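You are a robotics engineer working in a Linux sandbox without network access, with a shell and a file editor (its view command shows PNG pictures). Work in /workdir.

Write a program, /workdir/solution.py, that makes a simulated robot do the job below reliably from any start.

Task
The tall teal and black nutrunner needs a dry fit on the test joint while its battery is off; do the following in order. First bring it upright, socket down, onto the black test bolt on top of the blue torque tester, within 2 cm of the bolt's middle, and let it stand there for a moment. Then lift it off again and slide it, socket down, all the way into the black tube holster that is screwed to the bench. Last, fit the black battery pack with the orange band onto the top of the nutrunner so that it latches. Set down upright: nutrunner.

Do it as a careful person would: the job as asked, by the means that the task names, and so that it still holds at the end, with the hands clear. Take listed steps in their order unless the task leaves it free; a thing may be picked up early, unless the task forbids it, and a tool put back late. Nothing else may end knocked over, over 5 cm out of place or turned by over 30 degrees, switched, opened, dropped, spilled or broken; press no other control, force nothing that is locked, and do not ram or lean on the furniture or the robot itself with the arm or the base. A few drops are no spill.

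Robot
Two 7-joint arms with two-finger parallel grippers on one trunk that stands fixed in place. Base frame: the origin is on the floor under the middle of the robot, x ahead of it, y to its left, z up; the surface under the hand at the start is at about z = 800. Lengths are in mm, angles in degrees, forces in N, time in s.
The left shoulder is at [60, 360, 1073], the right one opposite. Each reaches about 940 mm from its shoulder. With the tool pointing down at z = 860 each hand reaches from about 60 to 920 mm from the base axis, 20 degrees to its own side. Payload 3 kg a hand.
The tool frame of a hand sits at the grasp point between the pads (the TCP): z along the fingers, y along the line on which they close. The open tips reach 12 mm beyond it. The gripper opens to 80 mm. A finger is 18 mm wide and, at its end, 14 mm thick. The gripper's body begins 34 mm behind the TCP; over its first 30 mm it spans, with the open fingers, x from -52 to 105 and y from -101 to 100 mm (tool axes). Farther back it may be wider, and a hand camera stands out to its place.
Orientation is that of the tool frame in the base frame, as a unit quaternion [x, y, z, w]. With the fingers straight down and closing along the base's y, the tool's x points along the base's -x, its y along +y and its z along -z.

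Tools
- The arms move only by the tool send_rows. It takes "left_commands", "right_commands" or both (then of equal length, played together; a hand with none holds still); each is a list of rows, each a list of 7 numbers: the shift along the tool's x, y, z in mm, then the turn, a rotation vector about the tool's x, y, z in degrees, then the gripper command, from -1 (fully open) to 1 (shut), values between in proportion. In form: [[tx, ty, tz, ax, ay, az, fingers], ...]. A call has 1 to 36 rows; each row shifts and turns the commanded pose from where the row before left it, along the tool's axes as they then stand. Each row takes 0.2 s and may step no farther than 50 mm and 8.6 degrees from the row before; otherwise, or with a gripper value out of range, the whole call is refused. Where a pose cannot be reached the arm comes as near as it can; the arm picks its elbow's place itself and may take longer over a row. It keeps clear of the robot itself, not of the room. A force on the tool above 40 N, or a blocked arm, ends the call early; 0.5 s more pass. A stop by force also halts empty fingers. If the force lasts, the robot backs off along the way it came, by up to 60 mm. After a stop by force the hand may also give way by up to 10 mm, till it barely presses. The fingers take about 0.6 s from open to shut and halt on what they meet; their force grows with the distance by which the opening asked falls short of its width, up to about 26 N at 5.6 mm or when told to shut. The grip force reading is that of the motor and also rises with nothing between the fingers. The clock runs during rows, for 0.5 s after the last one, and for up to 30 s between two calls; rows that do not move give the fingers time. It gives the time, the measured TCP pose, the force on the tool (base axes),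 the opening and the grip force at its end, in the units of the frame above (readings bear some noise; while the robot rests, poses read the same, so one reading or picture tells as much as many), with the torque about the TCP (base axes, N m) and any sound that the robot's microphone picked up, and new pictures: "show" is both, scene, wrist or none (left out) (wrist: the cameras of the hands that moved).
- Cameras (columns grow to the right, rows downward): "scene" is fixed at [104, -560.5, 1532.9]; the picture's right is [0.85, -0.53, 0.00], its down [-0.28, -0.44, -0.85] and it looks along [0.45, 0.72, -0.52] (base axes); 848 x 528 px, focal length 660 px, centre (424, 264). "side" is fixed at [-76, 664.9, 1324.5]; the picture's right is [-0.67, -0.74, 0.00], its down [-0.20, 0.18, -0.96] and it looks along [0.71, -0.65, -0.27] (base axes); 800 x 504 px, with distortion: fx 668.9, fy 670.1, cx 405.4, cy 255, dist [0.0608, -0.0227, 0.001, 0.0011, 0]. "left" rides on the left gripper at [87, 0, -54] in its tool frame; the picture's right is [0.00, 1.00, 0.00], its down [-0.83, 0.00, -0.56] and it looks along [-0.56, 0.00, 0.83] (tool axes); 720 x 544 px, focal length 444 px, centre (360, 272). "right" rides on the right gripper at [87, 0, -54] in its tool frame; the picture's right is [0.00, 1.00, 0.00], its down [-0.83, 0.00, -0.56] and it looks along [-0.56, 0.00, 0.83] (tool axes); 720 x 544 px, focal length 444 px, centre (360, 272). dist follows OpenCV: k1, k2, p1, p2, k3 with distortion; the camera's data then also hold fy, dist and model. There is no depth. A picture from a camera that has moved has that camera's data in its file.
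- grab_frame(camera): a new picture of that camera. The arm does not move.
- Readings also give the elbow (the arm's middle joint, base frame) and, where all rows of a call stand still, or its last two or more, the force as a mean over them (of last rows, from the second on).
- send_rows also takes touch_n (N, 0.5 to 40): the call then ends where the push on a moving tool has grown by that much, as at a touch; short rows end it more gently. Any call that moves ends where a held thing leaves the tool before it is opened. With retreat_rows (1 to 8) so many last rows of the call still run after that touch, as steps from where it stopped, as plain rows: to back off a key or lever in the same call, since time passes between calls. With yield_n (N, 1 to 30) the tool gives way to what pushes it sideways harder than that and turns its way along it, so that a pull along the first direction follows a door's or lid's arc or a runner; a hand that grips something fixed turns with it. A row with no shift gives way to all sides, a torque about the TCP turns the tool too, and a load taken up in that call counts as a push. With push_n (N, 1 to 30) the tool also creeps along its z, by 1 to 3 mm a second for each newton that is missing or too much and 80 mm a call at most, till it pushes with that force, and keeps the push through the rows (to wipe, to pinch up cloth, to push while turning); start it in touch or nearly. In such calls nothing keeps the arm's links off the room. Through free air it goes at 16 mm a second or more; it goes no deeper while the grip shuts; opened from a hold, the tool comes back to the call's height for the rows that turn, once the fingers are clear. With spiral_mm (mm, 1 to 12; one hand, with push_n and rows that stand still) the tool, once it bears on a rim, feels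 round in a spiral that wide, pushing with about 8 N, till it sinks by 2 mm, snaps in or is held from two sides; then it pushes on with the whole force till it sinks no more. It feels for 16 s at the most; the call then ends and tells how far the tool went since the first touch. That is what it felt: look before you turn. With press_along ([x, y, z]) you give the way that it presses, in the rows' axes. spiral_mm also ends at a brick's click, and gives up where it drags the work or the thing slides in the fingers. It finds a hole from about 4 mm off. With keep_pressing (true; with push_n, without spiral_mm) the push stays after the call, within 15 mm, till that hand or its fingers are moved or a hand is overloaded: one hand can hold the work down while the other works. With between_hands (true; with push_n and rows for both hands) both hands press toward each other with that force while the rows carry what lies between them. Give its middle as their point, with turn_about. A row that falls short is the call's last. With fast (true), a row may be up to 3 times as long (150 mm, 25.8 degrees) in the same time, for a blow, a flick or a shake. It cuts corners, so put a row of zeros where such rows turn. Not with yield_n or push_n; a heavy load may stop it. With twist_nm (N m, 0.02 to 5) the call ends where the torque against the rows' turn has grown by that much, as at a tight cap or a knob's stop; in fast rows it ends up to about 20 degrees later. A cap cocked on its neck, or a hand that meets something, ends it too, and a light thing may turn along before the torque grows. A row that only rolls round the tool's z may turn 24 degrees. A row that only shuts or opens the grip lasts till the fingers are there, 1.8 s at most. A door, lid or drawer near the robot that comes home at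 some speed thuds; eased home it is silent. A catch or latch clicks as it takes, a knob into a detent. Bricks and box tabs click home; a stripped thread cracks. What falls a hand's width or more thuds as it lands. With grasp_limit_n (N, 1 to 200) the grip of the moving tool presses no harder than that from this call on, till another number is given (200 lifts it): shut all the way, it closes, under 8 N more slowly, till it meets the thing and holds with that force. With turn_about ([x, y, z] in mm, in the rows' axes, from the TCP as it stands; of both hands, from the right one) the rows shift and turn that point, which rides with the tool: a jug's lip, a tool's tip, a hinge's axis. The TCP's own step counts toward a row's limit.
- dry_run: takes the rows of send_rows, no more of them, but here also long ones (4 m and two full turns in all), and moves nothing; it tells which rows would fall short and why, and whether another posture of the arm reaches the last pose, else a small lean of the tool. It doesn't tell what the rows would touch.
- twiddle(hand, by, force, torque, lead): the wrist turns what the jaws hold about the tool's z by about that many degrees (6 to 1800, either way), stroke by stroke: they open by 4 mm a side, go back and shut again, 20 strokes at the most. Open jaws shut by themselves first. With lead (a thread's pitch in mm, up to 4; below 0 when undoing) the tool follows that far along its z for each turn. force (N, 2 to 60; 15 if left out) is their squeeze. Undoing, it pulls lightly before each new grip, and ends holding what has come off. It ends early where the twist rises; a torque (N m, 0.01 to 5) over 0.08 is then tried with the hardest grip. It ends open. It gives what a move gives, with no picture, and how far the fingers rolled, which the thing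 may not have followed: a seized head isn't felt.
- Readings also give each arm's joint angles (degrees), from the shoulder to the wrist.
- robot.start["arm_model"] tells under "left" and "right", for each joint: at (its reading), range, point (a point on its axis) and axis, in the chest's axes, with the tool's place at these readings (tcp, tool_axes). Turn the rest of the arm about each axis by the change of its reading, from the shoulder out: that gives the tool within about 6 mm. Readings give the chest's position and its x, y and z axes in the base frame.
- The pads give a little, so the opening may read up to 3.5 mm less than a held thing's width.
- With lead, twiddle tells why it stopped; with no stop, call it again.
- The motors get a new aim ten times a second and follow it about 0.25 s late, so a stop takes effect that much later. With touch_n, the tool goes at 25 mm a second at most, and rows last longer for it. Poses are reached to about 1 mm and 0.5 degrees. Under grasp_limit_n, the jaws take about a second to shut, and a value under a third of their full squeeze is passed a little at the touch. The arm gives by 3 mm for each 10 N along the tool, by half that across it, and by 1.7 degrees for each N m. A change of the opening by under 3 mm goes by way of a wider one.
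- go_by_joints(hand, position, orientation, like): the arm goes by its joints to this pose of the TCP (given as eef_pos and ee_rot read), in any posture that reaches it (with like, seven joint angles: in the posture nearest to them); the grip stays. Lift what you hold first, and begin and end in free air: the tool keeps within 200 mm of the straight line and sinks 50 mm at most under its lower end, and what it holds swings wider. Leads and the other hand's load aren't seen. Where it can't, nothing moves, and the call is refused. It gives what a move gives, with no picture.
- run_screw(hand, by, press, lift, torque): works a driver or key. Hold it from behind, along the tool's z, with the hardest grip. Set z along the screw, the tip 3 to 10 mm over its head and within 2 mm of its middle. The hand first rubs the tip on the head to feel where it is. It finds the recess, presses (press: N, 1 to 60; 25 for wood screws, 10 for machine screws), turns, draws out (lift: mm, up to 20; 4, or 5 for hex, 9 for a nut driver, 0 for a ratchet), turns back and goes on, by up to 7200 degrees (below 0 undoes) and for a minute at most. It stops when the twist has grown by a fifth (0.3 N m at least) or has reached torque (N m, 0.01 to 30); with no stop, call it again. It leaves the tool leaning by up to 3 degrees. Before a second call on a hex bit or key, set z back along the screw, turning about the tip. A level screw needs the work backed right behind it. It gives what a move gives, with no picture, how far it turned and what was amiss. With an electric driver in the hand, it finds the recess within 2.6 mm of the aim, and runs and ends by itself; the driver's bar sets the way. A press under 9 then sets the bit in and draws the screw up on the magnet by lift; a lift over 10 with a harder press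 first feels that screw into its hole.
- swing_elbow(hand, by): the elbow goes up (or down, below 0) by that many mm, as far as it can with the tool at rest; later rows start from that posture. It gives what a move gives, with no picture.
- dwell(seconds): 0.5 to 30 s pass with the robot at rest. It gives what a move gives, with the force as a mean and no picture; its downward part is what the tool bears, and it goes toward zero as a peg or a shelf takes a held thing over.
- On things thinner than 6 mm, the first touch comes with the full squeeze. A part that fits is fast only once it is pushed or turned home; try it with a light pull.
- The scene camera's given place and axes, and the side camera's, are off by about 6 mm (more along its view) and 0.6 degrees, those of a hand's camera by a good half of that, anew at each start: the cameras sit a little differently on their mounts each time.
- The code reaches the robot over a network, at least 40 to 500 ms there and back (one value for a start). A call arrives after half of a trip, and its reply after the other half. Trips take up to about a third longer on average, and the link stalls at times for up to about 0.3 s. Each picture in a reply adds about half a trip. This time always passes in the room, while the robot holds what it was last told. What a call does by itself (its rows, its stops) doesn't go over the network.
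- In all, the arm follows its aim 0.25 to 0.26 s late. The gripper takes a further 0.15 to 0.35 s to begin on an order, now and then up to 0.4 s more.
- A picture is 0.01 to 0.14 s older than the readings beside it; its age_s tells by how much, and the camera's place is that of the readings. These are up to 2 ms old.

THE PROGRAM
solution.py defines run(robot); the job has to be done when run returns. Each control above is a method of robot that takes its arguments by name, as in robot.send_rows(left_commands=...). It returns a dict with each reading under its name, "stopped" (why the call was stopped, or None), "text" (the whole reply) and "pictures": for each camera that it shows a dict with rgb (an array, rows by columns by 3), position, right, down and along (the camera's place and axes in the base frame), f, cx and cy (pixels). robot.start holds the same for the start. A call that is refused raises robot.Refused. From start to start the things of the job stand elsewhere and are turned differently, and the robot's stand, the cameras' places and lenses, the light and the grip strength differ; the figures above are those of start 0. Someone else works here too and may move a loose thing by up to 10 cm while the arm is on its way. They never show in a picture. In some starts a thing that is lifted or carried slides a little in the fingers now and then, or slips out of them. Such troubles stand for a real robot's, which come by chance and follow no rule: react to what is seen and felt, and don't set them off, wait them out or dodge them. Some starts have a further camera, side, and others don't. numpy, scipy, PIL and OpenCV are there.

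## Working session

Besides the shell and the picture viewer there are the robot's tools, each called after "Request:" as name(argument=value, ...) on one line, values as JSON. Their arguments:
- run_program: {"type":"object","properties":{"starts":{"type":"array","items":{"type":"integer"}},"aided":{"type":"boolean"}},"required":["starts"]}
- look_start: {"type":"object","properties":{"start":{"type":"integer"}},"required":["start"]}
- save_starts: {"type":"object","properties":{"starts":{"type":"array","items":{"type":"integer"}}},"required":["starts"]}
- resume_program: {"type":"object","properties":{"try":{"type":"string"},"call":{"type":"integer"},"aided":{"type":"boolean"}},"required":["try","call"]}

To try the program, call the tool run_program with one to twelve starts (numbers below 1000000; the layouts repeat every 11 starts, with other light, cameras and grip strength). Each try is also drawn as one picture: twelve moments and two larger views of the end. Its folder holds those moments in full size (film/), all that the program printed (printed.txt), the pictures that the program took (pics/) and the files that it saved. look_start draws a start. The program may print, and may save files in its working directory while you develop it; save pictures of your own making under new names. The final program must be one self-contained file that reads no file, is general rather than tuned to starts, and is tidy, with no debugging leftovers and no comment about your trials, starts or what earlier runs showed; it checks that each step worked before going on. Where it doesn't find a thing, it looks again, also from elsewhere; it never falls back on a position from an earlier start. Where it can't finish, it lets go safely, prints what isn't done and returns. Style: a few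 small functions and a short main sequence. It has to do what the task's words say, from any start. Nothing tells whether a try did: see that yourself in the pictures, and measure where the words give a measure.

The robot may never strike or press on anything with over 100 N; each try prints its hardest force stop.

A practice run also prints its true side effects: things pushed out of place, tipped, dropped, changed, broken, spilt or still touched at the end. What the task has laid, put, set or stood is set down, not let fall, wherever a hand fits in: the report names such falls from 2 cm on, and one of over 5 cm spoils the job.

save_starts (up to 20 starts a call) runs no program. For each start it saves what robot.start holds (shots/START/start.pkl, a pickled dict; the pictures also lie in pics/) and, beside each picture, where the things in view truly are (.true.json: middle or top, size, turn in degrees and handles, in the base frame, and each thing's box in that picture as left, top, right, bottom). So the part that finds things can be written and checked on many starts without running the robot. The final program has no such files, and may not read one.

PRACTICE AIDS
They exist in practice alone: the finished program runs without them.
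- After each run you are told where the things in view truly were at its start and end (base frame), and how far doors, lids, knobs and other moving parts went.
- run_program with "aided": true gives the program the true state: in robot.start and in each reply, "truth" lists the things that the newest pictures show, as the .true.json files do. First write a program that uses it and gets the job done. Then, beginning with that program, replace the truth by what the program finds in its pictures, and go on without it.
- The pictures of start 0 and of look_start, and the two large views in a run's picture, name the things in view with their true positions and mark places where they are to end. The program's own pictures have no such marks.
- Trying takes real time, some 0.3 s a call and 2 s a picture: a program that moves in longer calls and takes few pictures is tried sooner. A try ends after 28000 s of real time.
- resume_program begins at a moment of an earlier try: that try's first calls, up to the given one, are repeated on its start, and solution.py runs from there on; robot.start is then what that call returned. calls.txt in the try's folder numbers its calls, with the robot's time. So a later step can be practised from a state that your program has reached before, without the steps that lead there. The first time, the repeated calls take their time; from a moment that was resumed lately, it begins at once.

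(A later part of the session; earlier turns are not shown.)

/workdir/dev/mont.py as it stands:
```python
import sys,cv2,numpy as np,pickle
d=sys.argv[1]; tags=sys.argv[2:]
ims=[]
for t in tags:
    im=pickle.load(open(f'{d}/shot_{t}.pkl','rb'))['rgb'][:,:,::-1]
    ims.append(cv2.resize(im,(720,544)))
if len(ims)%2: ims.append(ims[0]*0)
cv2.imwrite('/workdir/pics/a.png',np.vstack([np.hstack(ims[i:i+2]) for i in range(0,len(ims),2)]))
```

Request:
resume_program(try="010_start0", call=65, aided=true)

```text
start 0: the program ran to its end; ended at 165 s after 24 calls; force stops 0; side effects: none; picture: runs/012_start0/film.png
truly, at the start (base frame, mm): cordless nutrunner middle [418.0, 140.0, 940.0], turned -103.0 degrees; torque tester middle [680.0, 75.0, 826.0], turned -90.0 degrees; tool holster top [720.0, 220.0, 812.0], turned -90.0 degrees; direction switch middle [405.0, 113.0, 1062.0], slid to 0.0 (shut 0.0, open 12.0); nutrunner trigger middle [444.0, 134.0, 1000.0], slid to -0.0 (shut 0.0, open 6.0); pallet switch middle [675.0, 405.0, 882.0], turned to 0.0 degrees (shut 0.0, open 90.0)
truly, at the end (base frame, mm): cordless nutrunner middle [720.0, 220.0, 954.0], turned -90.0 degrees; torque tester middle [680.0, 75.0, 826.0], turned -90.0 degrees; tool holster top [720.0, 220.0, 812.0], turned -90.0 degrees; nutrunner trigger middle [746.0, 220.0, 1014.0], slid to -0.0 (shut 0.0, open 6.0); flange bolt middle [645.0, -45.0, 826.0], turned -90.0 degrees; flange bolt middle [645.0, -90.0, 826.0], turned -67.0 degrees; flange bolt middle [680.0, -45.0, 826.0], turned -21.0 degrees; flange bolt middle [680.0, -90.0, 826.0], turned 2.0 degrees; flange bolt middle [645.0, -135.0, 826.0], turned -44.0 degrees; bolt tray middle [680.0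, -90.0, 818.0], turned -90.0 degrees; flange bolt middle [715.0, -45.0, 826.0], turned 48.0 degrees; flange bolt middle [680.0, -135.0, 826.0], turned 25.0 degrees; flange bolt middle [715.0, -90.0, 826.0], turned 71.0 degrees; test bolt middle [700.0, 75.0, 856.0], turned to 0.0 degrees (shut 0.0, open 790.0); battery pack middle [480.0, -150.0, 826.0], turned -90.0 degrees; alignment pin middle [645.0, -215.0, 827.0], turned -90.0 degrees
truly, parts that move: direction switch slides from 0 (shut) to 12 (open) mm: 0 at the start, 0 to 0 on the way, 0 at the end; nutrunner trigger slides from 0 (shut) to 6 (open) mm: -0 at the start, -0 to -0 on the way, -0 at the end; pallet switch turns from 0 (shut) to 90 (open) degrees: 0 at the start, 0 to 0 on the way, 0 at the end; test bolt turns from 0 (shut) to 790 (open) degrees: 0 at the start, 0 to 0 on the way, 0 at the end
[0.24, 0.45, 3.26] [ 720.2  221.4 1084.8] [0.04, -0.07, 0.02]
   TRUTH cordless nutrunner ([719.0, 220.0, 955.0], -90.0, 0, [815.0, 1096.0], None)
[0.37, 0.48, 4.79] [ 719.9  220.6 1084.6] [0.09, -0.11, 0.03]
   TRUTH cordless nutrunner ([719.0, 220.0, 955.0], -90.0, 0, [815.0, 1095.0], None)
[0.07, 0.64, 6.72] [ 720.1  220.6 1084.5] [0.16, -0.06, 0.02]
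   TRUTH cordless nutrunner ([719.0, 220.0, 955.0], -90.0, 0, [815.0, 1095.0], None)
[0.21, 0.79, 6.63] [ 720.1  220.6 1084.4] [0.13, 0.0, 0.04]
   TRUTH cordless nutrunner ([719.0, 220.0, 955.0], -90.0, 0, [815.0, 1095.0], None)
[-0.11, 0.18, 8.09] [ 720.5  221.5 1084. ] [0.0, 0.03, 0.0]
   TRUTH cordless nutrunner ([719.0, 220.0, 955.0], -90.0, 0, [815.0, 1095.0], None)
[-0.43, 0.37, 9.92] [ 720.7  221.2 1083.9] [0.06, 0.12, 0.03]
   TRUTH cordless nutrunner ([719.0, 220.0, 955.0], -90.0, 0, [815.0, 1095.0], None)
[-0.61, 0.58, 11.62] [ 720.9  221.  1083.9] [0.08, 0.11, 0.03]
   TRUTH cordless nutrunner ([720.0, 220.0, 955.0], -90.0, 0, [814.0, 1095.0], None)
[-0.5, 0.26, 12.94] [ 720.3  221.2 1083.7] [0.08, 0.12, 0.04]
   TRUTH cordless nutrunner ([719.0, 220.0, 955.0], -90.0, 0, [814.0, 1095.0], None)
[-0.82, 0.86, 15.01] [ 720.2  220.9 1083.8] [0.07, 0.17, 0.06]
   TRUTH cordless nutrunner ([719.0, 220.0, 954.0], -90.0, 0, [814.0, 1095.0], None)
[-0.48, 0.43, 8.3] [ 720.3  220.7 1083.7]
   TRUTH cordless nutrunner ([719.0, 220.0, 954.0], -90.0, 0, [814.0, 1094.0], None)
   TRUTH cordless nutrunner ([720.0, 220.0, 954.0], -90.0, 0, [814.0, 1094.0], None)
   TRUTH cordless nutrunner ([720.0, 220.0, 954.0], -90.0, 0, [814.0, 1094.0], None)
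```

```bash
cd /workdir && cat > dev/cal_test.py <<'EOF'
import cv2,numpy as np,pickle,itertools,time,sys
from scipy.spatial.transform import Rotation as Rot
from scipy.optimize import least_squares
np.set_printoptions(precision=3,suppress=True,linewidth=160)
def L(t,r='003'): return pickle.load(open(f'runs/{r}_start0/shot_{t}.pkl','rb'))
P=[L(t) for t in ['top90','top60','topb','side','up','hol','hol2','tes']]
for p in P:
    R=Rot.from_quat(p['quat']); C=np.stack([p['right'],p['down'],p['along']],1)
    print(R.inv().apply(p['position']-p['tcp']), (R.inv()*Rot.from_matrix(C)).as_euler('ZXY',degrees=True))
    p['C']=Rot.from_matrix(C).as_matrix()
sift=cv2.SIFT_create(3000,contrastThreshold=0.02,enable_precise_upscale=True)
for p in P:
    m=np.full((544,720),255,np.uint8); m[380:,:210]=0; m[380:,510:]=0
    k,d=sift.detectAndCompute(cv2.cvtColor(p['rgb'],cv2.COLOR_RGB2GRAY),m)
    p['k']=np.array([x.pt for x in k]); p['d']=d
def rays(p,uv,x):
    f=p['f']*(1+(x[6]/100 if len(x)>6 else 0))
    n=(uv+.5-[p['cx'],p['cy']]-(x[8:10] if len(x)>8 else 0))/f
    if len(x)>7: n=n*(1+x[7]/100*(n**2).sum(1,keepdims=True))
    d=np.c_[n,np.ones(len(n))]; d/=np.linalg.norm(d,axis=1,keepdims=True)
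    return p['position']+p['C']@x[:3], Rot.from_rotvec(x[3:6],degrees=True).apply(d)@p['C'].T
def epi(a,b,ua,ub,x):
    oa,da=rays(a,ua,x); ob,db=rays(b,ub,x); t=ob-oa
    na,nb=np.cross(t,da),np.cross(t,db)
    return 444*(na*db).sum(1)/np.sqrt((na**2).sum(1)+(nb**2).sum(1))
def calib(P,n=6):
    M=[]
    for a,b in itertools.combinations(P,2):
        ms=[m for m,k in cv2.BFMatcher().knnMatch(a['d'],b['d'],k=2) if m.distance<.75*k.distance]
        ua=a['k'][[m.queryIdx for m in ms]]; ub=b['k'][[m.trainIdx for m in ms]]
        ok=abs(epi(a,b,ua,ub,np.zeros(6)))<15
        if ok.sum()>10: M.append((a,b,ua[ok],ub[ok]))
    x=np.zeros(n)
    for sc in (3,.4):
        r=least_squares(lambda x:np.concatenate([epi(*m,x) for m in M]),x,loss='cauchy',f_scale=sc); x=r.x
    print(x,np.median(abs(r.fun)),len(r.fun),[round(float(np.median(epi(*m,x))),2) for m in M][:12])
calib(P); calib(P,8); calib(P,10); calib(P[:4]); calib(P[4:]); calib(P[::2]); calib(P[1::2])
EOF
time python3 dev/cal_test.py
```

```text
[ 86.979  -1.135 -53.439] [ 90.061 -34.165  -0.118]
[ 87.634  -0.6   -53.969] [ 90.047 -34.276  -0.108]
[ 85.884  -0.842 -54.374] [ 89.853 -34.226   0.078]
[ 84.976  -0.75  -53.903] [ 89.898 -33.991  -0.036]
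[ 85.996  -0.675 -53.702] [ 90.239 -34.262  -0.227]
[ 85.97   -0.733 -53.349] [ 90.05  -34.185  -0.027]
[ 87.415  -0.973 -54.079] [ 90.066 -34.209  -0.075]
[ 86.99   -1.47  -54.554] [ 90.056 -34.291  -0.1  ]
[-0.111  0.897  2.273 -0.275  0.117 -0.462] 0.28971789373985396 892 [0.08, -0.08, -0.63, 0.13, 0.07, 0.04, -0.0, -0.7, 0.01, -0.18, 0.21, 0.1]
[ 0.028  1.008  2.688 -0.263  0.105 -0.463 -0.173 -0.128] 0.2919139691718803 892 [0.06, -0.11, -0.61, 0.12, 0.03, 0.08, 0.03, -0.64, 0.02, -0.15, 0.29, 0.1]
[ 0.07   1.163  3.143 -0.185 -0.054 -0.457 -0.355 -0.066 -1.261 -0.539] 0.2823962061822988 892 [0.02, -0.09, -0.65, 0.09, 0.03, 0.03, 0.02, -0.49, 0.01, -0.07, 0.34, 0.11]
[ 1.33   1.827  4.805 -0.203 -0.066 -0.396] 0.26034885721386064 210 [-0.03, 0.02, -0.52, -0.57, 0.06]
[-0.615  0.652  3.621 -0.283  0.136 -0.583] 0.3959012871244043 266 [0.03, 0.19, -0.18, 0.02, -0.02, 0.02]
[-0.446  0.377  3.388 -0.259  0.098 -0.497] 0.17106165479029448 241 [-0.09, 0.07, -0.07, 0.02, 0.27]
[ -92.149  150.296 -374.403   -1.487    1.46    -2.374] 0.3744814114427062 80 [-0.08, -0.02, -0.01]
real	0m4.114s
user	0m3.528s
sys	0m0.468s
```

```bash
cd /workdir && cat > dev/aided.py <<'EOF'
import numpy as np, cv2, pickle
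from scipy.spatial.transform import Rotation as Rot
np.set_printoptions(precision=1, suppress=True, linewidth=200)
def down(yaw=0.0, pitch=0.0):
    return Rot.from_euler('z', yaw, degrees=True) * Rot.from_euler('y', 180 - pitch, degrees=True)
def wrap(a, mid=0., span=360.): return (a - mid + span / 2) % span - span / 2 + mid
class Hand:
    def __init__(s, robot, name):
        s.robot, s.name, s.last, s.grip, s.n = robot, name, robot.start, -1.0, 0
        s.aim = np.r_[s.pos, 0., 0.]; s.R = s.rot
    def read(s, k): return np.array(s.last[s.name + '_' + k], float)
    @property
    def pos(s): return s.read('eef_pos')
    @property
    def rot(s): return Rot.from_quat(s.read('ee_rot'))
    def log(s, tag):
        r = s.last; n = s.name
        extra = [l[:150] for l in r['text'].split('\n') if not l.startswith(('left_', 'right_', 'chest', 'time_s', 'left joints', 'right joints'))]
        print(tag, 't', r['time_s'], 'pos', s.pos, 'err', s.pos - s.aim[:3], (s.rot * s.R.inv()).as_rotvec(degrees=True), 'F', r.get(n + '_mean force', r[n + '_contact_force']), 'M', r[n + '_moment'], 'gap', r[n + '_finger_gap'], r[n + '_grasp_force'], extra)
    def rows(s, rows, **kw):
        s.last = s.robot.send_rows(**{s.name + '_commands': [[float(v) for v in r] for r in rows]}, **kw)
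    def move(s, p, yaw=None, pitch=None, step=35., turn=7., tag='mv', **kw):
        goal = np.r_[p, s.aim[3] if yaw is None else yaw, s.aim[4] if pitch is None else pitch]
        d = goal - s.aim
        n = int(max(1, np.ceil(np.linalg.norm(d[:3]) / step), np.ceil(np.linalg.norm(d[3:]) / turn)))
        rows = []; p0 = s.pos
        for i in range(1, n + 1):
            R = down(*(s.aim[3:] + d[3:] * i / n))
            rows.append([*s.R.inv().apply(d[:3] / n), *(s.R.inv() * R).as_rotvec(degrees=True), s.grip]); s.R = R
        rows += [[0] * 6 + [s.grip]] * 3
        for i in range(0, len(rows), 36):
            s.rows(rows[i:i + 36], **kw)
            if s.last['stopped']: break
        if s.last['stopped']:
            t = np.clip((s.pos - p0) @ d[:3] / (d[:3] @ d[:3] + 1e-9), 0, 1)
            goal = s.aim + t * d; s.R = down(*goal[3:])
        s.aim = goal
        s.log(tag)
        return not s.last['stopped']
    def fingers(s, g, n=5):
        s.grip = g; s.rows([[0] * 6 + [g]] * n); s.log('fingers')
    def shot(s, tag):
        r = s.last = s.robot.grab_frame(camera=s.name)
        pic = dict(r['pictures'][s.name]); pic['truth'] = r.get('truth'); pic['tcp'] = s.pos; pic['quat'] = s.rot.as_quat(); pic['aim'] = s.aim; pic['gap'] = s.read('finger_gap')
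        pickle.dump(pic, open(f'shot_{s.n:02d}_{tag}.pkl', 'wb')); s.n += 1
        T = {x['name']: x for x in r['truth']}
        for k in ('cordless nutrunner', 'battery pack'):
            if k in T: print('     T', tag, k, T[k]['centre'], T[k]['yaw'], T[k]['tilt'], 'in hand', s.rot.inv().apply(T[k]['centre'] - s.pos))
        s.T = {**getattr(s, 'T', {}), **T}
        return s.T
    def look(s, target, dist, yaw, pitch, tag):
        R = down(yaw, pitch)
        s.move(np.asarray(target, float) - R.apply(np.array([-0.5625, 0, 0.8268]) * dist + [87, 0, -54]), yaw, pitch)
        return s.shot(tag)
N, B = 'cordless nutrunner', 'battery pack'
def heading(p): return np.degrees(np.arctan2(p[1] - 360, p[0] - 60))
def fwd(yaw): return np.array([-np.sin(np.radians(yaw)), np.cos(np.radians(yaw)), 0])
def bear(L):
    for i in range(5):
        L.move(L.aim[:3] - [0, 0, 1.5], tag='bear')
        if L.read('mean force')[2] > -2: break
def release(L):
    L.rows([[0] * 6 + [g] for g in (-.6, -.65, -.7, -.75, -.8, -.9, -1, -1)]); L.grip = -1; L.log('open')
def seat(L, xy, hover, home, tag):
    for k, off in enumerate([(0,0),(0,0),(1.2,0),(0,1.2),(-1.2,0),(0,-1.2),(1.5,1.5),(-1.5,1.5),(-1.5,-1.5),(1.5,-1.5)]):
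        c = np.array(L.shot(tag)[N]['centre']) - [0, 0, 140]
        if L.read('finger_gap') < 30: return False
        L.move(L.aim[:3] + np.r_[xy + np.array(off), hover] - c, step=10)
        if k == 0: L.shot(tag + 'hover')
        L.move(L.aim[:3] + [0, 0, home - hover - 6], step=2.5, touch_n=5, tag='touch')
        z = L.shot(tag + 'touch')[N]['centre'][2] - 140
        if z < home + 3: return True
        hover = z + 5
        L.move(L.aim[:3] + [0, 0, 5])
def run(robot):
    L, R = Hand(robot, 'left'), Hand(robot, 'right')
    L.T = {x['name']: x for x in robot.start['truth']}
    R.move([380, -560, 1250])
    T = L.look([520, 120, 800], 700, 0, -34, 'survey')
    bolt = np.array(T['torque tester']['centre']) + [20, 0, 34]; hol = np.array(T['tool holster']['top'])
    mid = (bolt + hol) / 2
    L.look(mid - [40,0,0], 430, -15, -15, 'c1'); L.look(mid, 440, -90, -10, 'c2'); L.look(mid, 450, 55, 0, 'c3')
    n = L.T[N]; yaw = wrap(n['yaw'], heading(n['centre']) - 30, 180)
    L.move([*n['centre'][:2], 1200], yaw, 5); n = L.shot('n1')[N]
    for k in range(3):
        g = np.array([*n['centre'][:2], 1125]) + 3.5 * fwd(n['yaw']); yaw = wrap(n['yaw'], yaw, 180)
        L.move(g, yaw); m = L.shot('n2')[N]
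        if m['centre'] == n['centre']: break
        n = m
    L.move([*g[:2], 1067], touch_n=3, step=5); L.shot('n3'); L.fingers(1); L.shot('n4')
    L.move([*g[:2], 1150], step=12); L.shot('lifted')
    L.move([*bolt[:2], 1150], heading(bolt), step=25, turn=5)
    if not seat(L, bolt[:2], 868, 855, 'bolt'): return print('FAILED bolt')
    bear(L); release(L); robot.dwell(seconds=2)
    if L.shot('stand')[N]['tilt'] > 3: return print('FELL')
    L.fingers(1); L.move(L.aim[:3] + [0, 0, 25], step=8)
    L.move(L.aim[:3] + [-25, 45, 30], step=20)
    L.move([*hol[:2], 1180], L.aim[3] + wrap(-100 - L.shot('mid')[N]['yaw'], 0), step=25, turn=5)
    if not seat(L, hol[:2], 903, 815, 'hol'): return print('FAILED holster')
    bear(L); release(L); L.shot('in'); L.move(L.aim[:3] + [0, 0, 80], step=15); n = L.shot('holstered')[N]
    L.move([450, 0, 1170], -20, 0); b = L.shot('b0')[B]
    L.move([*b['centre'][:2], 1000], b['yaw'] + 90); b = L.shot('b1')[B]
    for k in range(3):
        L.move([*b['centre'][:2], 900], b['yaw'] + 90); m = L.shot('b2')[B]
        if m['centre'] == b['centre']: break
        b = m
    L.move([*b['centre'][:2], 830], touch_n=4, step=5); L.shot('b3'); L.fingers(1); L.shot('b4')
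    L.move([*b['centre'][:2], 900], step=15); L.shot('b5')
    L.move([550, 50, 1140]); 
    goal = np.array([*n['centre'][:2], 1135]) - 20 * fwd(n['yaw'])
    L.move(goal + [0, 0, 4], n['yaw'] + 90); b = L.shot('bover')[B]
    if L.read('finger_gap') < 30: return print('LOST battery')
    L.move(L.aim[:3] + goal - b['centre']); L.move(L.aim[:3] - [0, 0, 25], step=1.5, touch_n=2); L.shot('btouch')
    L.move(L.aim[:3] + 21 * fwd(n['yaw']), step=1.5, touch_n=6); L.shot('bslid')
    L.fingers(-1); L.move(L.aim[:3] + [0, 0, 50]); L.move(L.aim[:3] + [-100, 0, 10]); L.shot('end')
EOF
cp dev/aided.py solution.py; python3 -m py_compile solution.py
```

```text
(no output)
```

Request:
run_program(starts=[1,2,3,4], aided=true)

```text
start 1: the program crashed; ended at 6 s after 3 calls; force stops 0; side effects: none; picture: runs/013_start1/film.png
truly, at the start (base frame, mm): cordless nutrunner middle [606.0, 155.0, 940.0], turned -34.0 degrees; torque tester middle [680.0, 125.0, 826.0], turned -90.0 degrees; tool holster top [720.0, 270.0, 812.0], turned -90.0 degrees; direction switch middle [627.0, 134.0, 1062.0], slid to 0.0 (shut 0.0, open 12.0); nutrunner trigger middle [621.0, 177.0, 1000.0], slid to -0.0 (shut 0.0, open 6.0)
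truly, at the end (base frame, mm): cordless nutrunner middle [606.0, 155.0, 940.0], turned -34.0 degrees; torque tester middle [680.0, 125.0, 826.0], turned -90.0 degrees; tool holster top [720.0, 270.0, 812.0], turned -90.0 degrees; direction switch middle [627.0, 134.0, 1062.0], slid to 0.0 (shut 0.0, open 12.0); nutrunner trigger middle [621.0, 177.0, 1000.0], slid to -0.0 (shut 0.0, open 6.0)
truly, parts that move: direction switch slides from 0 (shut) to 12 (open) mm: 0 at the start, 0 to 0 on the way, 0 at the end; nutrunner trigger slides from 0 (shut) to 6 (open) mm: -0 at the start, -0 to -0 on the way, -0 at the end
mv t 3.9 pos [ 382.3 -558.8 1251.9] err [2.3 1.2 1.9] [0. 0. 0.] F [0.02, -0.41, -0.08] M [-0.03, -0.01, -0.02] gap 80.0 0.0 []
mv t 6.0 pos [ 530.5  163.9 1363.8] err [-28.6  43.9 -42.8] [  0.  -10.8   0.1] F [-0.5, 1.0, 0.5] M [-0.04, -0.01, 0.03] gap 80.1 0.1 ['left hand out of reach, approached as far as the arm can: row 5 (row 5: the arm is stretched; short by 7.0 mm and 1.0 degrees)']
Traceback (most recent call last):
  File "solution.py", line 79, in run
    T = L.look([520, 120, 800], 700, 0, -34, 'survey')
  File "solution.py", line 54, in look
    return s.shot(tag)
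           ~~~~~~^^^^^
  File "solution.py", line 44, in shot
    pic = dict(r['pictures'][s.name]); pic['truth'] = r.get('truth'); pic['tcp'] = s.pos; pic['quat'] = s.rot.as_quat(); pic['aim'] = s.aim; pic['gap'] = s.read('finger_gap')
                                                                                   ^^^^^
  File "solution.py", line 13, in pos
    def pos(s): return s.read('eef_pos')
                       ~~~~~~^^^^^^^^^^^
  File "solution.py", line 11, in read
    def read(s, k): return np.array(s.last[s.name + '_' + k], float)
                                    ~~~~~~^^^^^^^^^^^^^^^^^^
KeyError: 'left_eef_pos'

start 2: the program crashed; ended at 7 s after 3 calls; force stops 0; side effects: none; picture: runs/013_start2/film.png
truly, at the start (base frame, mm): cordless nutrunner middle [357.0, 190.0, 940.0], turned 133.0 degrees; torque tester middle [630.0, 75.0, 826.0], turned -90.0 degrees; tool holster top [670.0, 220.0, 812.0], turned -90.0 degrees; direction switch middle [341.0, 216.0, 1062.0], slid to 0.0 (shut 0.0, open 12.0); nutrunner trigger middle [337.0, 172.0, 1000.0], slid to -0.0 (shut 0.0, open 6.0); pallet switch middle [625.0, 405.0, 882.0], turned to 0.0 degrees (shut 0.0, open 90.0); test bolt middle [650.0, 75.0, 856.0], turned to 0.0 degrees (shut 0.0, open 790.0); flange bolt middle [595.0, -45.0, 826.0], turned -90.0 degrees; flange bolt middle [595.0, -90.0, 826.0], turned -67.0 degrees; flange bolt middle [630.0, -45.0, 826.0], turned -21.0 degrees; slide switch middle [625.0, 495.0, 882.0], turned to 0.0 degrees (shut 0.0, open 90.0); flange bolt middle [630.0, -90.0, 826.0], turned 2.0 degrees; flange bolt middle [595.0, -135.0, 826.0], turned -44.0 degrees; flange bolt middle [665.0, -45.0, 826.0], turned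 48.0 degrees; flange bolt middle [665.0, -90.0, 826.0], turned 71.0 degrees; flange bolt middle [630.0, -135.0, 826.0], turned 25.0 degrees
truly, at the end (base frame, mm): cordless nutrunner middle [357.0, 190.0, 940.0], turned 133.0 degrees; torque tester middle [630.0, 75.0, 826.0], turned -90.0 degrees; tool holster top [670.0, 220.0, 812.0], turned -90.0 degrees; direction switch middle [341.0, 216.0, 1062.0], slid to 0.0 (shut 0.0, open 12.0); nutrunner trigger middle [337.0, 172.0, 1000.0], slid to -0.0 (shut 0.0, open 6.0)
truly, parts that move: direction switch slides from 0 (shut) to 12 (open) mm: 0 at the start, 0 to 0 on the way, 0 at the end; nutrunner trigger slides from 0 (shut) to 6 (open) mm: -0 at the start, -0 to -0 on the way, -0 at the end; pallet switch turns from 0 (shut) to 90 (open) degrees: 0 at the start, 0 to 0 on the way, 0 at the end; test bolt turns from 0 (shut) to 790 (open) degrees: 0 at the start, 0 to 0 on the way, 0 at the end; slide switch turns from 0 (shut) to 90 (open) degrees: 0 at the start, 0 to 0 on the way, 0 at the end; emergency stop button slides from 0 (shut) to 8 (open) mm: 0 at the start, 0 to 0 on the way, 0 at the end; clamp switch turns from 0 (shut) to 90 (open) degrees: 0 at the start, 0 to 0 on the way, 0 at the end
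mv t 4.4 pos [ 380.6 -561.  1250.1] err [ 0.6 -1.   0.1] [0. 0. 0.] F [-0.04, -0.33, 0.2] M [-0.03, 0.0, 0.0] gap 79.8 0.0 []
mv t 6.9 pos [ 543.2  209.2 1363.7] err [-15.9  89.2 -42.9] [  0.1 -10.8   0.1] F [-0.4, 0.8, 0.1] M [-0.02, -0.03, -0.02] gap 80.1 0.0 ['left hand out of reach, approached as far as the arm can: row 7 (row 7: the arm is stretched; short by 4.0 mm and 0.0 degrees)']
Traceback (most recent call last):
  File "solution.py", line 79, in run
    T = L.look([520, 120, 800], 700, 0, -34, 'survey')
  File "solution.py", line 54, in look
    return s.shot(tag)
           ~~~~~~^^^^^
  File "solution.py", line 44, in shot
    pic = dict(r['pictures'][s.name]); pic['truth'] = r.get('truth'); pic['tcp'] = s.pos; pic['quat'] = s.rot.as_quat(); pic['aim'] = s.aim; pic['gap'] = s.read('finger_gap')
                                                                                   ^^^^^
  File "solution.py", line 13, in pos
    def pos(s): return s.read('eef_pos')
                       ~~~~~~^^^^^^^^^^^
  File "solution.py", line 11, in read
    def read(s, k): return np.array(s.last[s.name + '_' + k], float)
                                    ~~~~~~^^^^^^^^^^^^^^^^^^
KeyError: 'left_eef_pos'

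start 3: the program crashed; ended at 6 s after 3 calls; force stops 0; side effects: none; picture: runs/013_start3/film.png
truly, at the start (base frame, mm): cordless nutrunner middle [489.0, 30.0, 940.0], turned 113.0 degrees; torque tester middle [730.0, 75.0, 826.0], turned -90.0 degrees; tool holster top [770.0, 220.0, 812.0], turned -90.0 degrees; direction switch middle [483.0, 59.0, 1062.0], slid to 0.0 (shut 0.0, open 12.0); nutrunner trigger middle [464.0, 19.0, 1000.0], slid to -0.0 (shut 0.0, open 6.0); pallet switch middle [725.0, 405.0, 882.0], turned to 0.0 degrees (shut 0.0, open 90.0); slide switch middle [725.0, 495.0, 882.0], turned to 0.0 degrees (shut 0.0, open 90.0); emergency stop button middle [820.0, 390.0, 898.0], slid to 0.0 (shut 0.0, open 8.0)
truly, at the end (base frame, mm): cordless nutrunner middle [489.0, 30.0, 940.0], turned 113.0 degrees; torque tester middle [730.0, 75.0, 826.0], turned -90.0 degrees; tool holster top [770.0, 220.0, 812.0], turned -90.0 degrees; direction switch middle [483.0, 59.0, 1062.0], slid to 0.0 (shut 0.0, open 12.0); nutrunner trigger middle [464.0, 19.0, 1000.0], slid to -0.0 (shut 0.0, open 6.0)
truly, parts that move: direction switch slides from 0 (shut) to 12 (open) mm: 0 at the start, 0 to 0 on the way, 0 at the end; nutrunner trigger slides from 0 (shut) to 6 (open) mm: -0 at the start, -0 to -0 on the way, -0 at the end; pallet switch turns from 0 (shut) to 90 (open) degrees: 0 at the start, 0 to 0 on the way, 0 at the end; slide switch turns from 0 (shut) to 90 (open) degrees: 0 at the start, 0 to 0 on the way, 0 at the end; emergency stop button slides from 0 (shut) to 8 (open) mm: 0 at the start, 0 to 0 on the way, 0 at the end
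mv t 3.4 pos [ 379.3 -562.  1248.9] err [-0.7 -2.  -1.1] [0. 0. 0.] F [-0.22, -0.48, -0.15] M [0.01, 0.01, -0.01] gap 79.8 0.1 []
mv t 5.6 pos [ 557.7  179.  1341.8] err [ -1.4  59.  -64.8] [  0.1 -10.9   0.1] F [-0.1, 0.8, -0.9] M [-0.02, -0.04, 0.02] gap 80.1 0.2 ['left hand out of reach, approached as far as the arm can: row 6 (row 6: the arm is stretched; short by 20.0 mm and 2.0 degrees)']
Traceback (most recent call last):
  File "solution.py", line 79, in run
    T = L.look([520, 120, 800], 700, 0, -34, 'survey')
  File "solution.py", line 54, in look
    return s.shot(tag)
           ~~~~~~^^^^^
  File "solution.py", line 44, in shot
    pic = dict(r['pictures'][s.name]); pic['truth'] = r.get('truth'); pic['tcp'] = s.pos; pic['quat'] = s.rot.as_quat(); pic['aim'] = s.aim; pic['gap'] = s.read('finger_gap')
                                                                                   ^^^^^
  File "solution.py", line 13, in pos
    def pos(s): return s.read('eef_pos')
                       ~~~~~~^^^^^^^^^^^
  File "solution.py", line 11, in read
    def read(s, k): return np.array(s.last[s.name + '_' + k], float)
                                    ~~~~~~^^^^^^^^^^^^^^^^^^
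KeyError: 'left_eef_pos'

start 4: the program crashed; ended at 8 s after 3 calls; force stops 0; side effects: none; picture: runs/013_start4/film.png
truly, at the start (base frame, mm): cordless nutrunner middle [399.0, 296.0, 940.0], turned -179.0 degrees; torque tester middle [680.0, 125.0, 826.0], turned -90.0 degrees; tool holster top [720.0, 270.0, 812.0], turned -90.0 degrees; direction switch middle [369.0, 301.0, 1062.0], slid to 0.0 (shut 0.0, open 12.0); nutrunner trigger middle [399.0, 269.0, 1000.0], slid to -0.0 (shut 0.0, open 6.0); pallet switch middle [675.0, 455.0, 882.0], turned to 0.0 degrees (shut 0.0, open 90.0); slide switch middle [675.0, 545.0, 882.0], turned to 0.0 degrees (shut 0.0, open 90.0); clamp switch middle [675.0, 635.0, 882.0], turned to 0.0 degrees (shut 0.0, open 90.0)
truly, at the end (base frame, mm): cordless nutrunner middle [399.0, 296.0, 940.0], turned -179.0 degrees; torque tester middle [680.0, 125.0, 826.0], turned -90.0 degrees; tool holster top [720.0, 270.0, 812.0], turned -90.0 degrees; direction switch middle [369.0, 301.0, 1062.0], slid to 0.0 (shut 0.0, open 12.0); nutrunner trigger middle [399.0, 269.0, 1000.0], slid to -0.0 (shut 0.0, open 6.0)
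truly, parts that move: direction switch slides from 0 (shut) to 12 (open) mm: 0 at the start, 0 to 0 on the way, 0 at the end; nutrunner trigger slides from 0 (shut) to 6 (open) mm: -0 at the start, -0 to -0 on the way, -0 at the end; pallet switch turns from 0 (shut) to 90 (open) degrees: 0 at the start, 0 to 0 on the way, 0 at the end; slide switch turns from 0 (shut) to 90 (open) degrees: 0 at the start, 0 to 0 on the way, 0 at the end; clamp switch turns from 0 (shut) to 90 (open) degrees: 0 at the start, 0 to 0 on the way, 0 at the end
mv t 4.7 pos [ 379.  -559.8 1248.5] err [-1.   0.2 -1.5] [0. 0. 0.] F [0.1, -0.65, -0.01] M [-0.03, -0.02, 0.04] gap 80.2 0.0 []
mv t 7.8 pos [ 533.1  211.8 1366.4] err [-26.   91.8 -40.2] [ 0.1 -8.7 -0. ] F [-0.8, 0.7, -0.4] M [-0.04, 0.04, 0.02] gap 80.2 0.0 ['left hand out of reach, approached as far as the arm can: row 10 (row 10: the arm is stretched; short by 34.0 mm and 3.0 degrees)']
Traceback (most recent call last):
  File "solution.py", line 79, in run
    T = L.look([520, 120, 800], 700, 0, -34, 'survey')
  File "solution.py", line 54, in look
    return s.shot(tag)
           ~~~~~~^^^^^
  File "solution.py", line 44, in shot
    pic = dict(r['pictures'][s.name]); pic['truth'] = r.get('truth'); pic['tcp'] = s.pos; pic['quat'] = s.rot.as_quat(); pic['aim'] = s.aim; pic['gap'] = s.read('finger_gap')
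                                                                                   ^^^^^
  File "solution.py", line 13, in pos
    def pos(s): return s.read('eef_pos')
                       ~~~~~~^^^^^^^^^^^
  File "solution.py", line 11, in read
    def read(s, k): return np.array(s.last[s.name + '_' + k], float)
                                    ~~~~~~^^^^^^^^^^^^^^^^^^
KeyError: 'left_eef_pos'
```

```bash
cd /workdir && python3 - <<'EOF'
s=open('dev/aided.py').read()
s=s.replace("r = s.last = s.robot.grab_frame(camera=s.name)","s.rows([[0] * 6 + [s.grip]], show='wrist'); r = s.last")
s=s.replace("T = L.look([520, 120, 800], 700, 0, -34, 'survey')","L.move([420,140,1390],0,-20); T = L.shot('survey')")
s=s.replace("def run(robot):\n","def run(robot):\n    try: main(robot)\n    finally: print(' ' * 3000)\ndef main(robot):\n")
open('dev/aided.py','w').write(s)
EOF
cp dev/aided.py solution.py; python3 -m py_compile solution.py
```

```text
(no output)
```

Request:
run_program(starts=[3], aided=true)

```text
start 3: the program ran to its end; ended at 105 s after 71 calls; force stops 0; side effects: nutrunner is still touched; picture: runs/014_start3/film.png
truly, at the start (base frame, mm): cordless nutrunner middle [489.0, 30.0, 940.0], turned 113.0 degrees; torque tester middle [730.0, 75.0, 826.0], turned -90.0 degrees; tool holster top [770.0, 220.0, 812.0], turned -90.0 degrees; direction switch middle [483.0, 59.0, 1062.0], slid to 0.0 (shut 0.0, open 12.0); nutrunner trigger middle [464.0, 19.0, 1000.0], slid to -0.0 (shut 0.0, open 6.0); pallet switch middle [725.0, 405.0, 882.0], turned to 0.0 degrees (shut 0.0, open 90.0); slide switch middle [725.0, 495.0, 882.0], turned to 0.0 degrees (shut 0.0, open 90.0); emergency stop button middle [820.0, 390.0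, 898.0], slid to 0.0 (shut 0.0, open 8.0)
truly, at the end (base frame, mm): cordless nutrunner middle [751.0, 75.0, 1005.0], turned 158.0 degrees; torque tester middle [730.0, 75.0, 826.0], turned -90.0 degrees; tool holster top [770.0, 220.0, 812.0], turned -90.0 degrees; direction switch middle [725.0, 93.0, 1127.0], slid to 0.2 (shut 0.0, open 12.0); nutrunner trigger middle [740.0, 51.0, 1065.0], slid to -0.0 (shut 0.0, open 6.0); test bolt middle [750.0, 75.0, 856.0], turned to 0.0 degrees (shut 0.0, open 790.0); scanner trigger middle [865.0, 52.0, 834.0], slid to -0.0 (shut 0.0, open 4.0); flange bolt middle [765.0, -45.0, 826.0], turned 48.0 degrees; flange bolt middle [730.0, -45.0, 826.0], turned -21.0 degrees; flange bolt middle [695.0, -45.0, 826.0], turned -90.0 degrees; barcode scanner middle [853.0, 45.0, 821.0], turned -90.0 degrees; flange bolt middle [765.0, -90.0, 826.0], turned 71.0 degrees; flange bolt middle [730.0, -90.0, 826.0], turned 2.0 degrees; flange bolt middle [695.0, -90.0, 826.0], turned -67.0 degrees; bolt tray middle [730.0, -90.0, 818.0], turned -90.0 degrees; flange bolt middle [730.0, -135.0, 826.0], turned 25.0 degrees
truly, parts that move: direction switch slides from 0 (shut) to 12 (open) mm: 0 at the start, 0 to 0.2 on the way, 0.2 at the end; nutrunner trigger slides from 0 (shut) to 6 (open) mm: -0 at the start, -0 to -0 on the way, -0 at the end; pallet switch turns from 0 (shut) to 90 (open) degrees: 0 at the start, 0 to 0 on the way, 0 at the end; slide switch turns from 0 (shut) to 90 (open) degrees: 0 at the start, 0 to 0 on the way, 0 at the end; emergency stop button slides from 0 (shut) to 8 (open) mm: 0 at the start, 0 to 0 on the way, 0 at the end; test bolt turns from 0 (shut) to 790 (open) degrees: 0 at the start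, 0 to 0 on the way, 0 at the end; scanner trigger slides from 0 (shut) to 4 (open) mm: -0 at the start, -0 to -0 on the way, -0 at the end; reset button slides from 0 (shut) to 4 (open) mm: -0 at the start, -0 to -0 on the way, -0 at the end
```

```bash
cd /workdir; cut -c1-230 runs/014_start3/printed.txt | sed 's/ M \[.*\] gap/ gap/; s/  */ /g'
```

```text
mv t 3.4 pos [ 379.3 -562.5 1249.3] err [-0.7 -2.5 -0.7] [0. 0. 0.] F [-0.22, -0.48, -0.15] gap 79.8 0.1 []
mv t 6.2 pos [ 418.6 140.8 1389. ] err [-1.4 0.8 -1. ] [-0.1 -0.3 0.1] F [-0.66, -0.35, 0.59] gap 80.1 0.0 []
 T survey cordless nutrunner [489.0, 30.0, 940.0] 113.0 0 in hand [-217.3 -110.1 399.2]
mv t 10.1 pos [ 649.6 167.4 1167.7] err [-1.3 1.4 0.4] [0.2 0. 0.3] F [0.1, 0.14, -0.16] gap 80.1 0.1 []
 T c1 cordless nutrunner [489.0, 30.0, 940.0] 113.0 0 in hand [ 57. -174.3 251. ]
mv t 14.3 pos [ 759.2 252.3 1169.4] err [-0.8 0.5 0.4] [ 0.1 -0.2 -0. ] F [0.35, 0.09, 0.14] gap 80.1 0.1 []
 T c2 cordless nutrunner [489.0, 30.0, 940.0] 113.0 0 in hand [-258.8 -270.8 186.3]
mv t 20.5 pos [ 664.3 12. 1154.2] err [-0.4 0.6 0.1] [-0. -0.2 0. ] F [0.23, -0.44, 0.05] gap 80.1 0.0 []
 T c3 cordless nutrunner [489.0, 30.0, 940.0] 113.0 0 in hand [ 85.9 154.5 213.8]
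mv t 26.1 pos [ 489.1 30.4 1201.2] err [0.1 0.4 1.2] [ 0.1 -0.1 0. ] F [-0.04, -0.02, -0.09] gap 80.1 0.0 []
 T n1 cordless nutrunner [489.0, 30.0, 940.0] 113.0 0 in hand [ 22.4 -0.9 260.2]
 T n1 battery pack [530.0, -150.0, 826.0] -90.0 0 in hand [-148.7 -33.9 389.5]
mv t 28.7 pos [ 486.3 28.9 1124.4] err [ 0.5 0.3 -0.6] [ 0.1 -0.1 0. ] F [0.07, -0.26, -0.1] gap 80.1 0.0 []
 T n2 cordless nutrunner [489.0, 30.0, 940.0] 113.0 0 in hand [ 16. 2.5 183.7]
 T n2 battery pack [530.0, -150.0, 826.0] -90.0 0 in hand [-155.1 -30.5 313. ]
mv t 33.1 pos [ 486.1 27.8 1066.8] err [ 0.3 -0.8 -0.2] [ 0.1 -0.1 0. ] F [0.02, -0.11, 0.02] gap 80.1 0.0 []
 T n3 cordless nutrunner [489.0, 30.0, 940.0] 113.0 0 in hand [ 11.9 3.2 126.3]
 T n3 battery pack [530.0, -150.0, 826.0] -90.0 0 in hand [-159.2 -29.8 255.7]
fingers t 35.8 pos [ 486.3 27.8 1067. ] err [ 0.5 -0.8 0. ] [ 0.1 -0.1 0. ] F [0.17, 0.05, -0.03] gap 65.4 29.8 []
 T n4 cordless nutrunner [488.0, 30.0, 940.0] 113.0 0 in hand [ 12.4 2.1 126.4]
 T n4 battery pack [530.0, -150.0, 826.0] -90.0 0 in hand [-159.1 -30. 255.7]
mv t 39.2 pos [ 484. 29.6 1151.4] err [-1.8 1. 1.4] [-0. -0.1 0. ] F [-0.34, 0.04, -8.4] gap 65.4 29.9 []
 T lifted cordless nutrunner [486.0, 31.0, 1024.0] 113.0 0 in hand [ 11.8 2.2 126.9]
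 T lifted battery pack [530.0, -150.0, 826.0] -90.0 0 in hand [-153.8 -28.3 340.3]
mv t 43.4 pos [ 752.2 75.6 1149.1] err [ 2.2 0.6 -0.9] [-0.2 -0.1 -0.2] F [0.4, 0.01, -8.21] gap 65.3 29.4 []
 T bolt cordless nutrunner [754.0, 75.0, 1022.0] 158.0 1 in hand [ 9.5 0.5 126.9]
mv t 45.8 pos [ 746.1 75. 1136.9] err [0.1 0. 0.9] [-0.2 -0.1 -0.2] F [-0.02, 0.33, -8.78] gap 65.3 29.8 []
 T bolthover cordless nutrunner [748.0, 74.0, 1010.0] 158.0 1 in hand [ 9.4 0.1 126.6]
touch t 48.5 pos [ 746.3 75.5 1127.4] err [0.3 0.5 0.9] [-0.2 -0.1 -0.2] F [-0.3, -0.5, -6.6] gap 65.3 29.6 ["stopped in row 7 (left hand): the force on the tool changed by as much as was asked; the command
 T bolttouch cordless nutrunner [747.0, 74.0, 1001.0] 158.0 1 in hand [ 10. 0. 126.2]
mv t 50.7 pos [ 747.3 75.3 1131.2] err [ 1.3 0.3 -0.3] [-0.2 -0.1 -0.2] F [0.39, 0.23, -8.25] gap 65.3 29.7 []
 T bolt cordless nutrunner [749.0, 75.0, 1005.0] 158.0 1 in hand [ 9.7 0.7 125.9]
mv t 52.9 pos [ 748. 75.2 1132.6] err [1. 0.2 0.1] [-0.2 -0.1 -0.2] F [-0.04, -0.17, -8.68] gap 65.3 29.4 []
touch t 54.4 pos [ 747.4 75. 1127.6] err [0.4 0. 0.1] [-0.2 -0.1 -0.2] F [0.0, 0.5, -4.9] gap 65.3 29.5 ["stopped in row 5 (left hand): the force on the tool changed by as much as was asked; the commanded 
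 T bolttouch cordless nutrunner [749.0, 74.0, 1001.0] 158.0 1 in hand [ 9.6 -0. 126.2]
mv t 56.6 pos [ 747.4 74.3 1131.7] err [ 0.4 -0.7 -0.8] [-0.2 -0.1 -0.2] F [0.44, 0.17, -8.19] gap 65.3 29.8 []
 T bolt cordless nutrunner [749.0, 74.0, 1005.0] 158.0 1 in hand [ 9.8 0.6 126.4]
mv t 58.8 pos [ 749.8 75.6 1134. ] err [ 0.6 -0.4 0.5] [-0.2 -0.1 -0.2] F [0.08, -0.12, -8.5] gap 65.3 29.3 []
touch t 60.5 pos [ 748.6 75.6 1127.6] err [-0.6 -0.4 0.5] [-0.1 -0.4 -0.2] F [0.3, -0.4, -4.7] gap 65.3 29.3 ["stopped in row 6 (left hand): the force on the tool changed by as much as was asked; the comma
 T bolttouch cordless nutrunner [751.0, 75.0, 1001.0] 158.0 1 in hand [ 9.5 0.6 126.3]
mv t 62.7 pos [ 748.9 76.8 1131.6] err [-0.3 0.8 -0.5] [-0.2 -0.1 -0.2] F [-0.12, -0.02, -8.39] gap 65.3 29.0 []
 T bolt cordless nutrunner [750.0, 76.0, 1005.0] 158.0 1 in hand [ 10. 0. 126.3]
mv t 64.8 pos [ 749.2 76.6 1133. ] err [ 0. 0.4 -0.1] [-0.2 -0.1 -0.2] F [-0.07, 0.24, -8.4] gap 65.3 29.4 []
touch t 66.5 pos [ 748.8 76.5 1127.7] err [-0.4 0.3 -0.1] [-0.1 -0.2 -0.2] F [-0.3, 0.7, -8.1] gap 65.3 29.3 ["stopped in row 5 (left hand): the force on the tool changed by as much as was asked; the comma
 T bolttouch cordless nutrunner [750.0, 76.0, 1001.0] 158.0 1 in hand [ 10.2 0.4 126.3]
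mv t 68.6 pos [ 749.1 76.6 1131.8] err [-0.1 0.4 -1. ] [-0.2 -0.1 -0.2] F [-0.22, -0.03, -8.44] gap 65.3 29.2 []
 T bolt cordless nutrunner [751.0, 76.0, 1005.0] 158.0 1 in hand [ 9.4 0.5 126.5]
mv t 70.8 pos [ 746.8 75.3 1133.6] err [-0.2 0.1 -0.2] [-0.2 -0.1 -0.2] F [-0.05, 0.0, -8.45] gap 65.3 29.7 []
touch t 72.5 pos [ 747.3 76. 1127.5] err [ 0.3 0.8 -0.2] [-0.4 0.1 -0.2] F [-0.7, -0.1, -8.2] gap 65.3 29.2 ["stopped in row 6 (left hand): the force on the tool changed by as much as was asked; the comm
 T bolttouch cordless nutrunner [748.0, 75.0, 1001.0] 158.0 1 in hand [ 10.5 -0.1 126.2]
mv t 74.7 pos [ 746.8 75.7 1132.4] err [-0.2 0.5 -0.3] [-0. 0.1 -0.2] F [0.33, 0.09, -8.33] gap 65.3 29.6 []
 T bolt cordless nutrunner [748.0, 76.0, 1006.0] 158.0 1 in hand [ 9.8 0.9 125.9]
mv t 76.9 pos [ 748.1 72.6 1132.7] err [-0.9 -0.4 -0. ] [-0. 0.1 -0.2] F [0.05, -0.17, -8.7] gap 65.3 29.4 []
touch t 78.4 pos [ 748.5 72.6 1127.5] err [-0.5 -0.4 -0. ] [-0. 0.2 -0.2] F [-0.9, -0.1, -8.0] gap 65.3 29.7 ["stopped in row 5 (left hand): the force on the tool changed by as much as was asked; the comm
 T bolttouch cordless nutrunner [749.0, 72.0, 1001.0] 158.0 1 in hand [ 10.1 -0.3 126.3]
mv t 80.7 pos [ 749.2 71.8 1133.9] err [ 0.2 -1.2 1.4] [-0. 0.1 -0.2] F [-0.14, 0.0, -8.16] gap 65.3 29.4 []
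 T bolt cordless nutrunner [750.0, 71.0, 1007.0] 158.0 1 in hand [ 9.8 -0.3 126.2]
mv t 82.9 pos [ 751.2 77.9 1132.7] err [ 0.7 -0.6 1.2] [-0. 0.1 -0.2] F [0.15, 0.29, -8.39] gap 65.3 28.7 []
touch t 84.5 pos [ 751.1 78.3 1127.5] err [ 0.6 -0.2 1.2] [-0. 0.2 -0.2] F [-0.2, -0.7, -7.5] gap 65.3 29.5 ["stopped in row 5 (left hand): the force on the tool changed by as much as was asked; the com
 T bolttouch cordless nutrunner [752.0, 79.0, 1001.0] 158.0 1 in hand [ 9.7 0.3 126.4]
mv t 86.6 pos [ 750. 79.3 1131.7] err [-0.5 0.8 0.4] [-0. 0.1 -0.2] F [0.04, 0.13, -8.48] gap 65.3 29.3 []
 T bolt cordless nutrunner [751.0, 79.0, 1005.0] 158.0 1 in hand [ 9.8 0.3 126.3]
mv t 88.8 pos [ 747.3 76.5 1133.9] err [-0.7 0.5 1.6] [-0. 0.1 -0.2] F [0.15, -0.17, -8.55] gap 65.3 29.5 []
touch t 90.4 pos [ 747.8 75.1 1127.7] err [-0.2 -0.9 1.6] [-0. 0.2 -0.2] F [-0.9, -1.0, -7.0] gap 65.3 29.5 ["stopped in row 5 (left hand): the force on the tool changed by as much as was asked; the comma
 T bolttouch cordless nutrunner [749.0, 75.0, 1001.0] 158.0 1 in hand [ 9.5 0.5 126.5]
mv t 92.6 pos [ 747.7 76.3 1132.2] err [-0.3 0.3 1.1] [-0. 0.1 -0.2] F [0.31, 0.16, -8.13] gap 65.3 30.0 []
 T bolt cordless nutrunner [748.0, 76.0, 1006.0] 158.0 1 in hand [ 10.4 -0. 125.9]
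mv t 94.8 pos [ 747.8 73.5 1132.3] err [-0.7 0. 1.2] [-0. 0.1 -0.2] F [0.08, 0.17, -8.62] gap 65.3 29.6 []
touch t 96.3 pos [ 748.7 73.5 1127.5] err [0.2 0. 1.2] [-0. 0.2 -0.2] F [0.9, -1.0, -8.1] gap 65.3 29.8 ["stopped in row 5 (left hand): the force on the tool changed by as much as was asked; the commanded
 T bolttouch cordless nutrunner [749.0, 73.0, 1001.0] 158.0 1 in hand [ 10.5 -0. 126.2]
mv t 98.5 pos [ 748.5 72.5 1131.7] err [ 0. -1. 0.4] [-0. 0.1 -0.2] F [-0.01, -0.26, -8.35] gap 65.3 29.4 []
 T bolt cordless nutrunner [749.0, 72.0, 1005.0] 158.0 1 in hand [ 10.2 -0.1 126.5]
mv t 100.7 pos [ 751.6 74.2 1133.6] err [ 0.6 -0.8 1.3] [-0. 0.1 -0.2] F [-0.19, -0.18, -8.51] gap 65.3 29.4 []
touch t 102.3 pos [ 750.7 75.1 1127.6] err [-0.3 0.1 1.3] [-0. 0.1 -0.2] F [-0.2, 0.2, -6.6] gap 65.3 29.2 ["stopped in row 5 (left hand): the force on the tool changed by as much as was asked; the comma
 T bolttouch cordless nutrunner [751.0, 75.0, 1001.0] 158.0 1 in hand [ 10.4 0.2 126.2]
mv t 104.5 pos [ 750.4 75.1 1131.7] err [-0.6 0.1 0.4] [-0. 0.1 -0.2] F [-0.08, -0.07, -8.56] gap 65.3 29.2 []
FAILED bolt
 
```

```bash
cd /workdir && python3 - <<'EOF'
s=open('dev/cal_test.py').read()
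s=s.replace("P=[L(t) for t in ['top90','top60','topb','side','up','hol','hol2','tes']]","import glob\nF=sorted(glob.glob('runs/014_start3/shot_*'))\nP=[pickle.load(open(f,'rb')) for f in F[:12]]")
s=s[:s.index("calib(P); calib")]+"calib(P[:4]);calib(P[:4],10);calib(P[:5]);calib(P[:7]);calib(P[:7],10);calib(P[1:4]);calib(P[:3]);calib([P[0],P[2],P[4],P[9]])\n"
open('dev/cal_test.py','w').write(s)
EOF
python3 dev/cal_test.py; python3 dev/mont.py runs/014_start3 00_survey 01_c1 02_c2 03_c3 05_n2 10_bolthover
```

```text
[ 86.242   1.116 -53.993] [ 90.077 -34.199   0.03 ]
[ 86.853   0.944 -54.057] [ 89.945 -34.276  -0.116]
[ 87.735   0.273 -53.692] [ 90.076 -34.24    0.045]
[ 85.883   0.397 -54.274] [ 89.905 -34.188  -0.13 ]
[ 87.429   0.686 -54.013] [ 90.072 -34.249  -0.062]
[ 87.381   0.778 -54.109] [ 90.069 -34.249  -0.073]
[ 87.181   1.015 -53.991] [ 90.063 -34.255  -0.062]
[ 87.22    0.923 -53.995] [ 90.039 -34.276  -0.074]
[ 87.256   0.655 -53.9  ] [ 90.098 -34.213  -0.004]
[ 86.852   0.937 -53.644] [ 90.105 -34.287   0.052]
[ 86.771   1.067 -53.939] [ 90.133 -34.294   0.085]
[ 86.863   1.029 -53.947] [ 90.13  -34.263   0.079]
[ 0.973  2.128  0.805  0.212 -0.082  0.158] 0.20226045425438344 344 [-0.04, -0.03, -0.1, 0.04, 0.04, -0.21]
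[ 1.164  2.406  3.429  0.516 -0.067  0.123 -0.609  0.049  0.309 -2.003] 0.19395046801573895 344 [-0.04, -0.01, -0.07, 0.03, 0.06, -0.17]
[ 0.51   2.292  0.4    0.221 -0.026  0.228] 0.21915572249107282 532 [-0.05, -0.01, -0.11, -0.03, 0.05, 0.01, -0.02, -0.22, -4.78, -0.17]
[ 0.638  1.54   0.826  0.173 -0.038  0.2  ] 0.16968715288088487 1558 [-0.0, 0.02, -0.18, -0.0, 0.03, -0.03, 0.02, 0.09, -0.01, -0.04, 0.12, -0.24]
[ 0.711  2.203 -0.753  0.086 -0.094  0.21   0.227 -0.021 -0.371  1.073] 0.1647847910036085 1558 [-0.02, 0.01, -0.13, -0.02, -0.0, -0.11, 0.04, 0.01, -0.04, -0.07, 0.09, -0.24]
[-1.09   0.755 -5.978  0.285  0.182 -0.41 ] 0.18885446190031957 151 [0.02, 0.03, -0.02]
[  0.242  11.118 -17.173   0.335   0.158   0.602] 0.17103192439526763 238 [-0.02, -0.01, 0.0]
[-0.165  2.611  0.693  0.296  0.021  0.184] 0.24106042920772297 227 [-0.04, -0.0, 0.02, -4.89, -0.03, -0.14]
```

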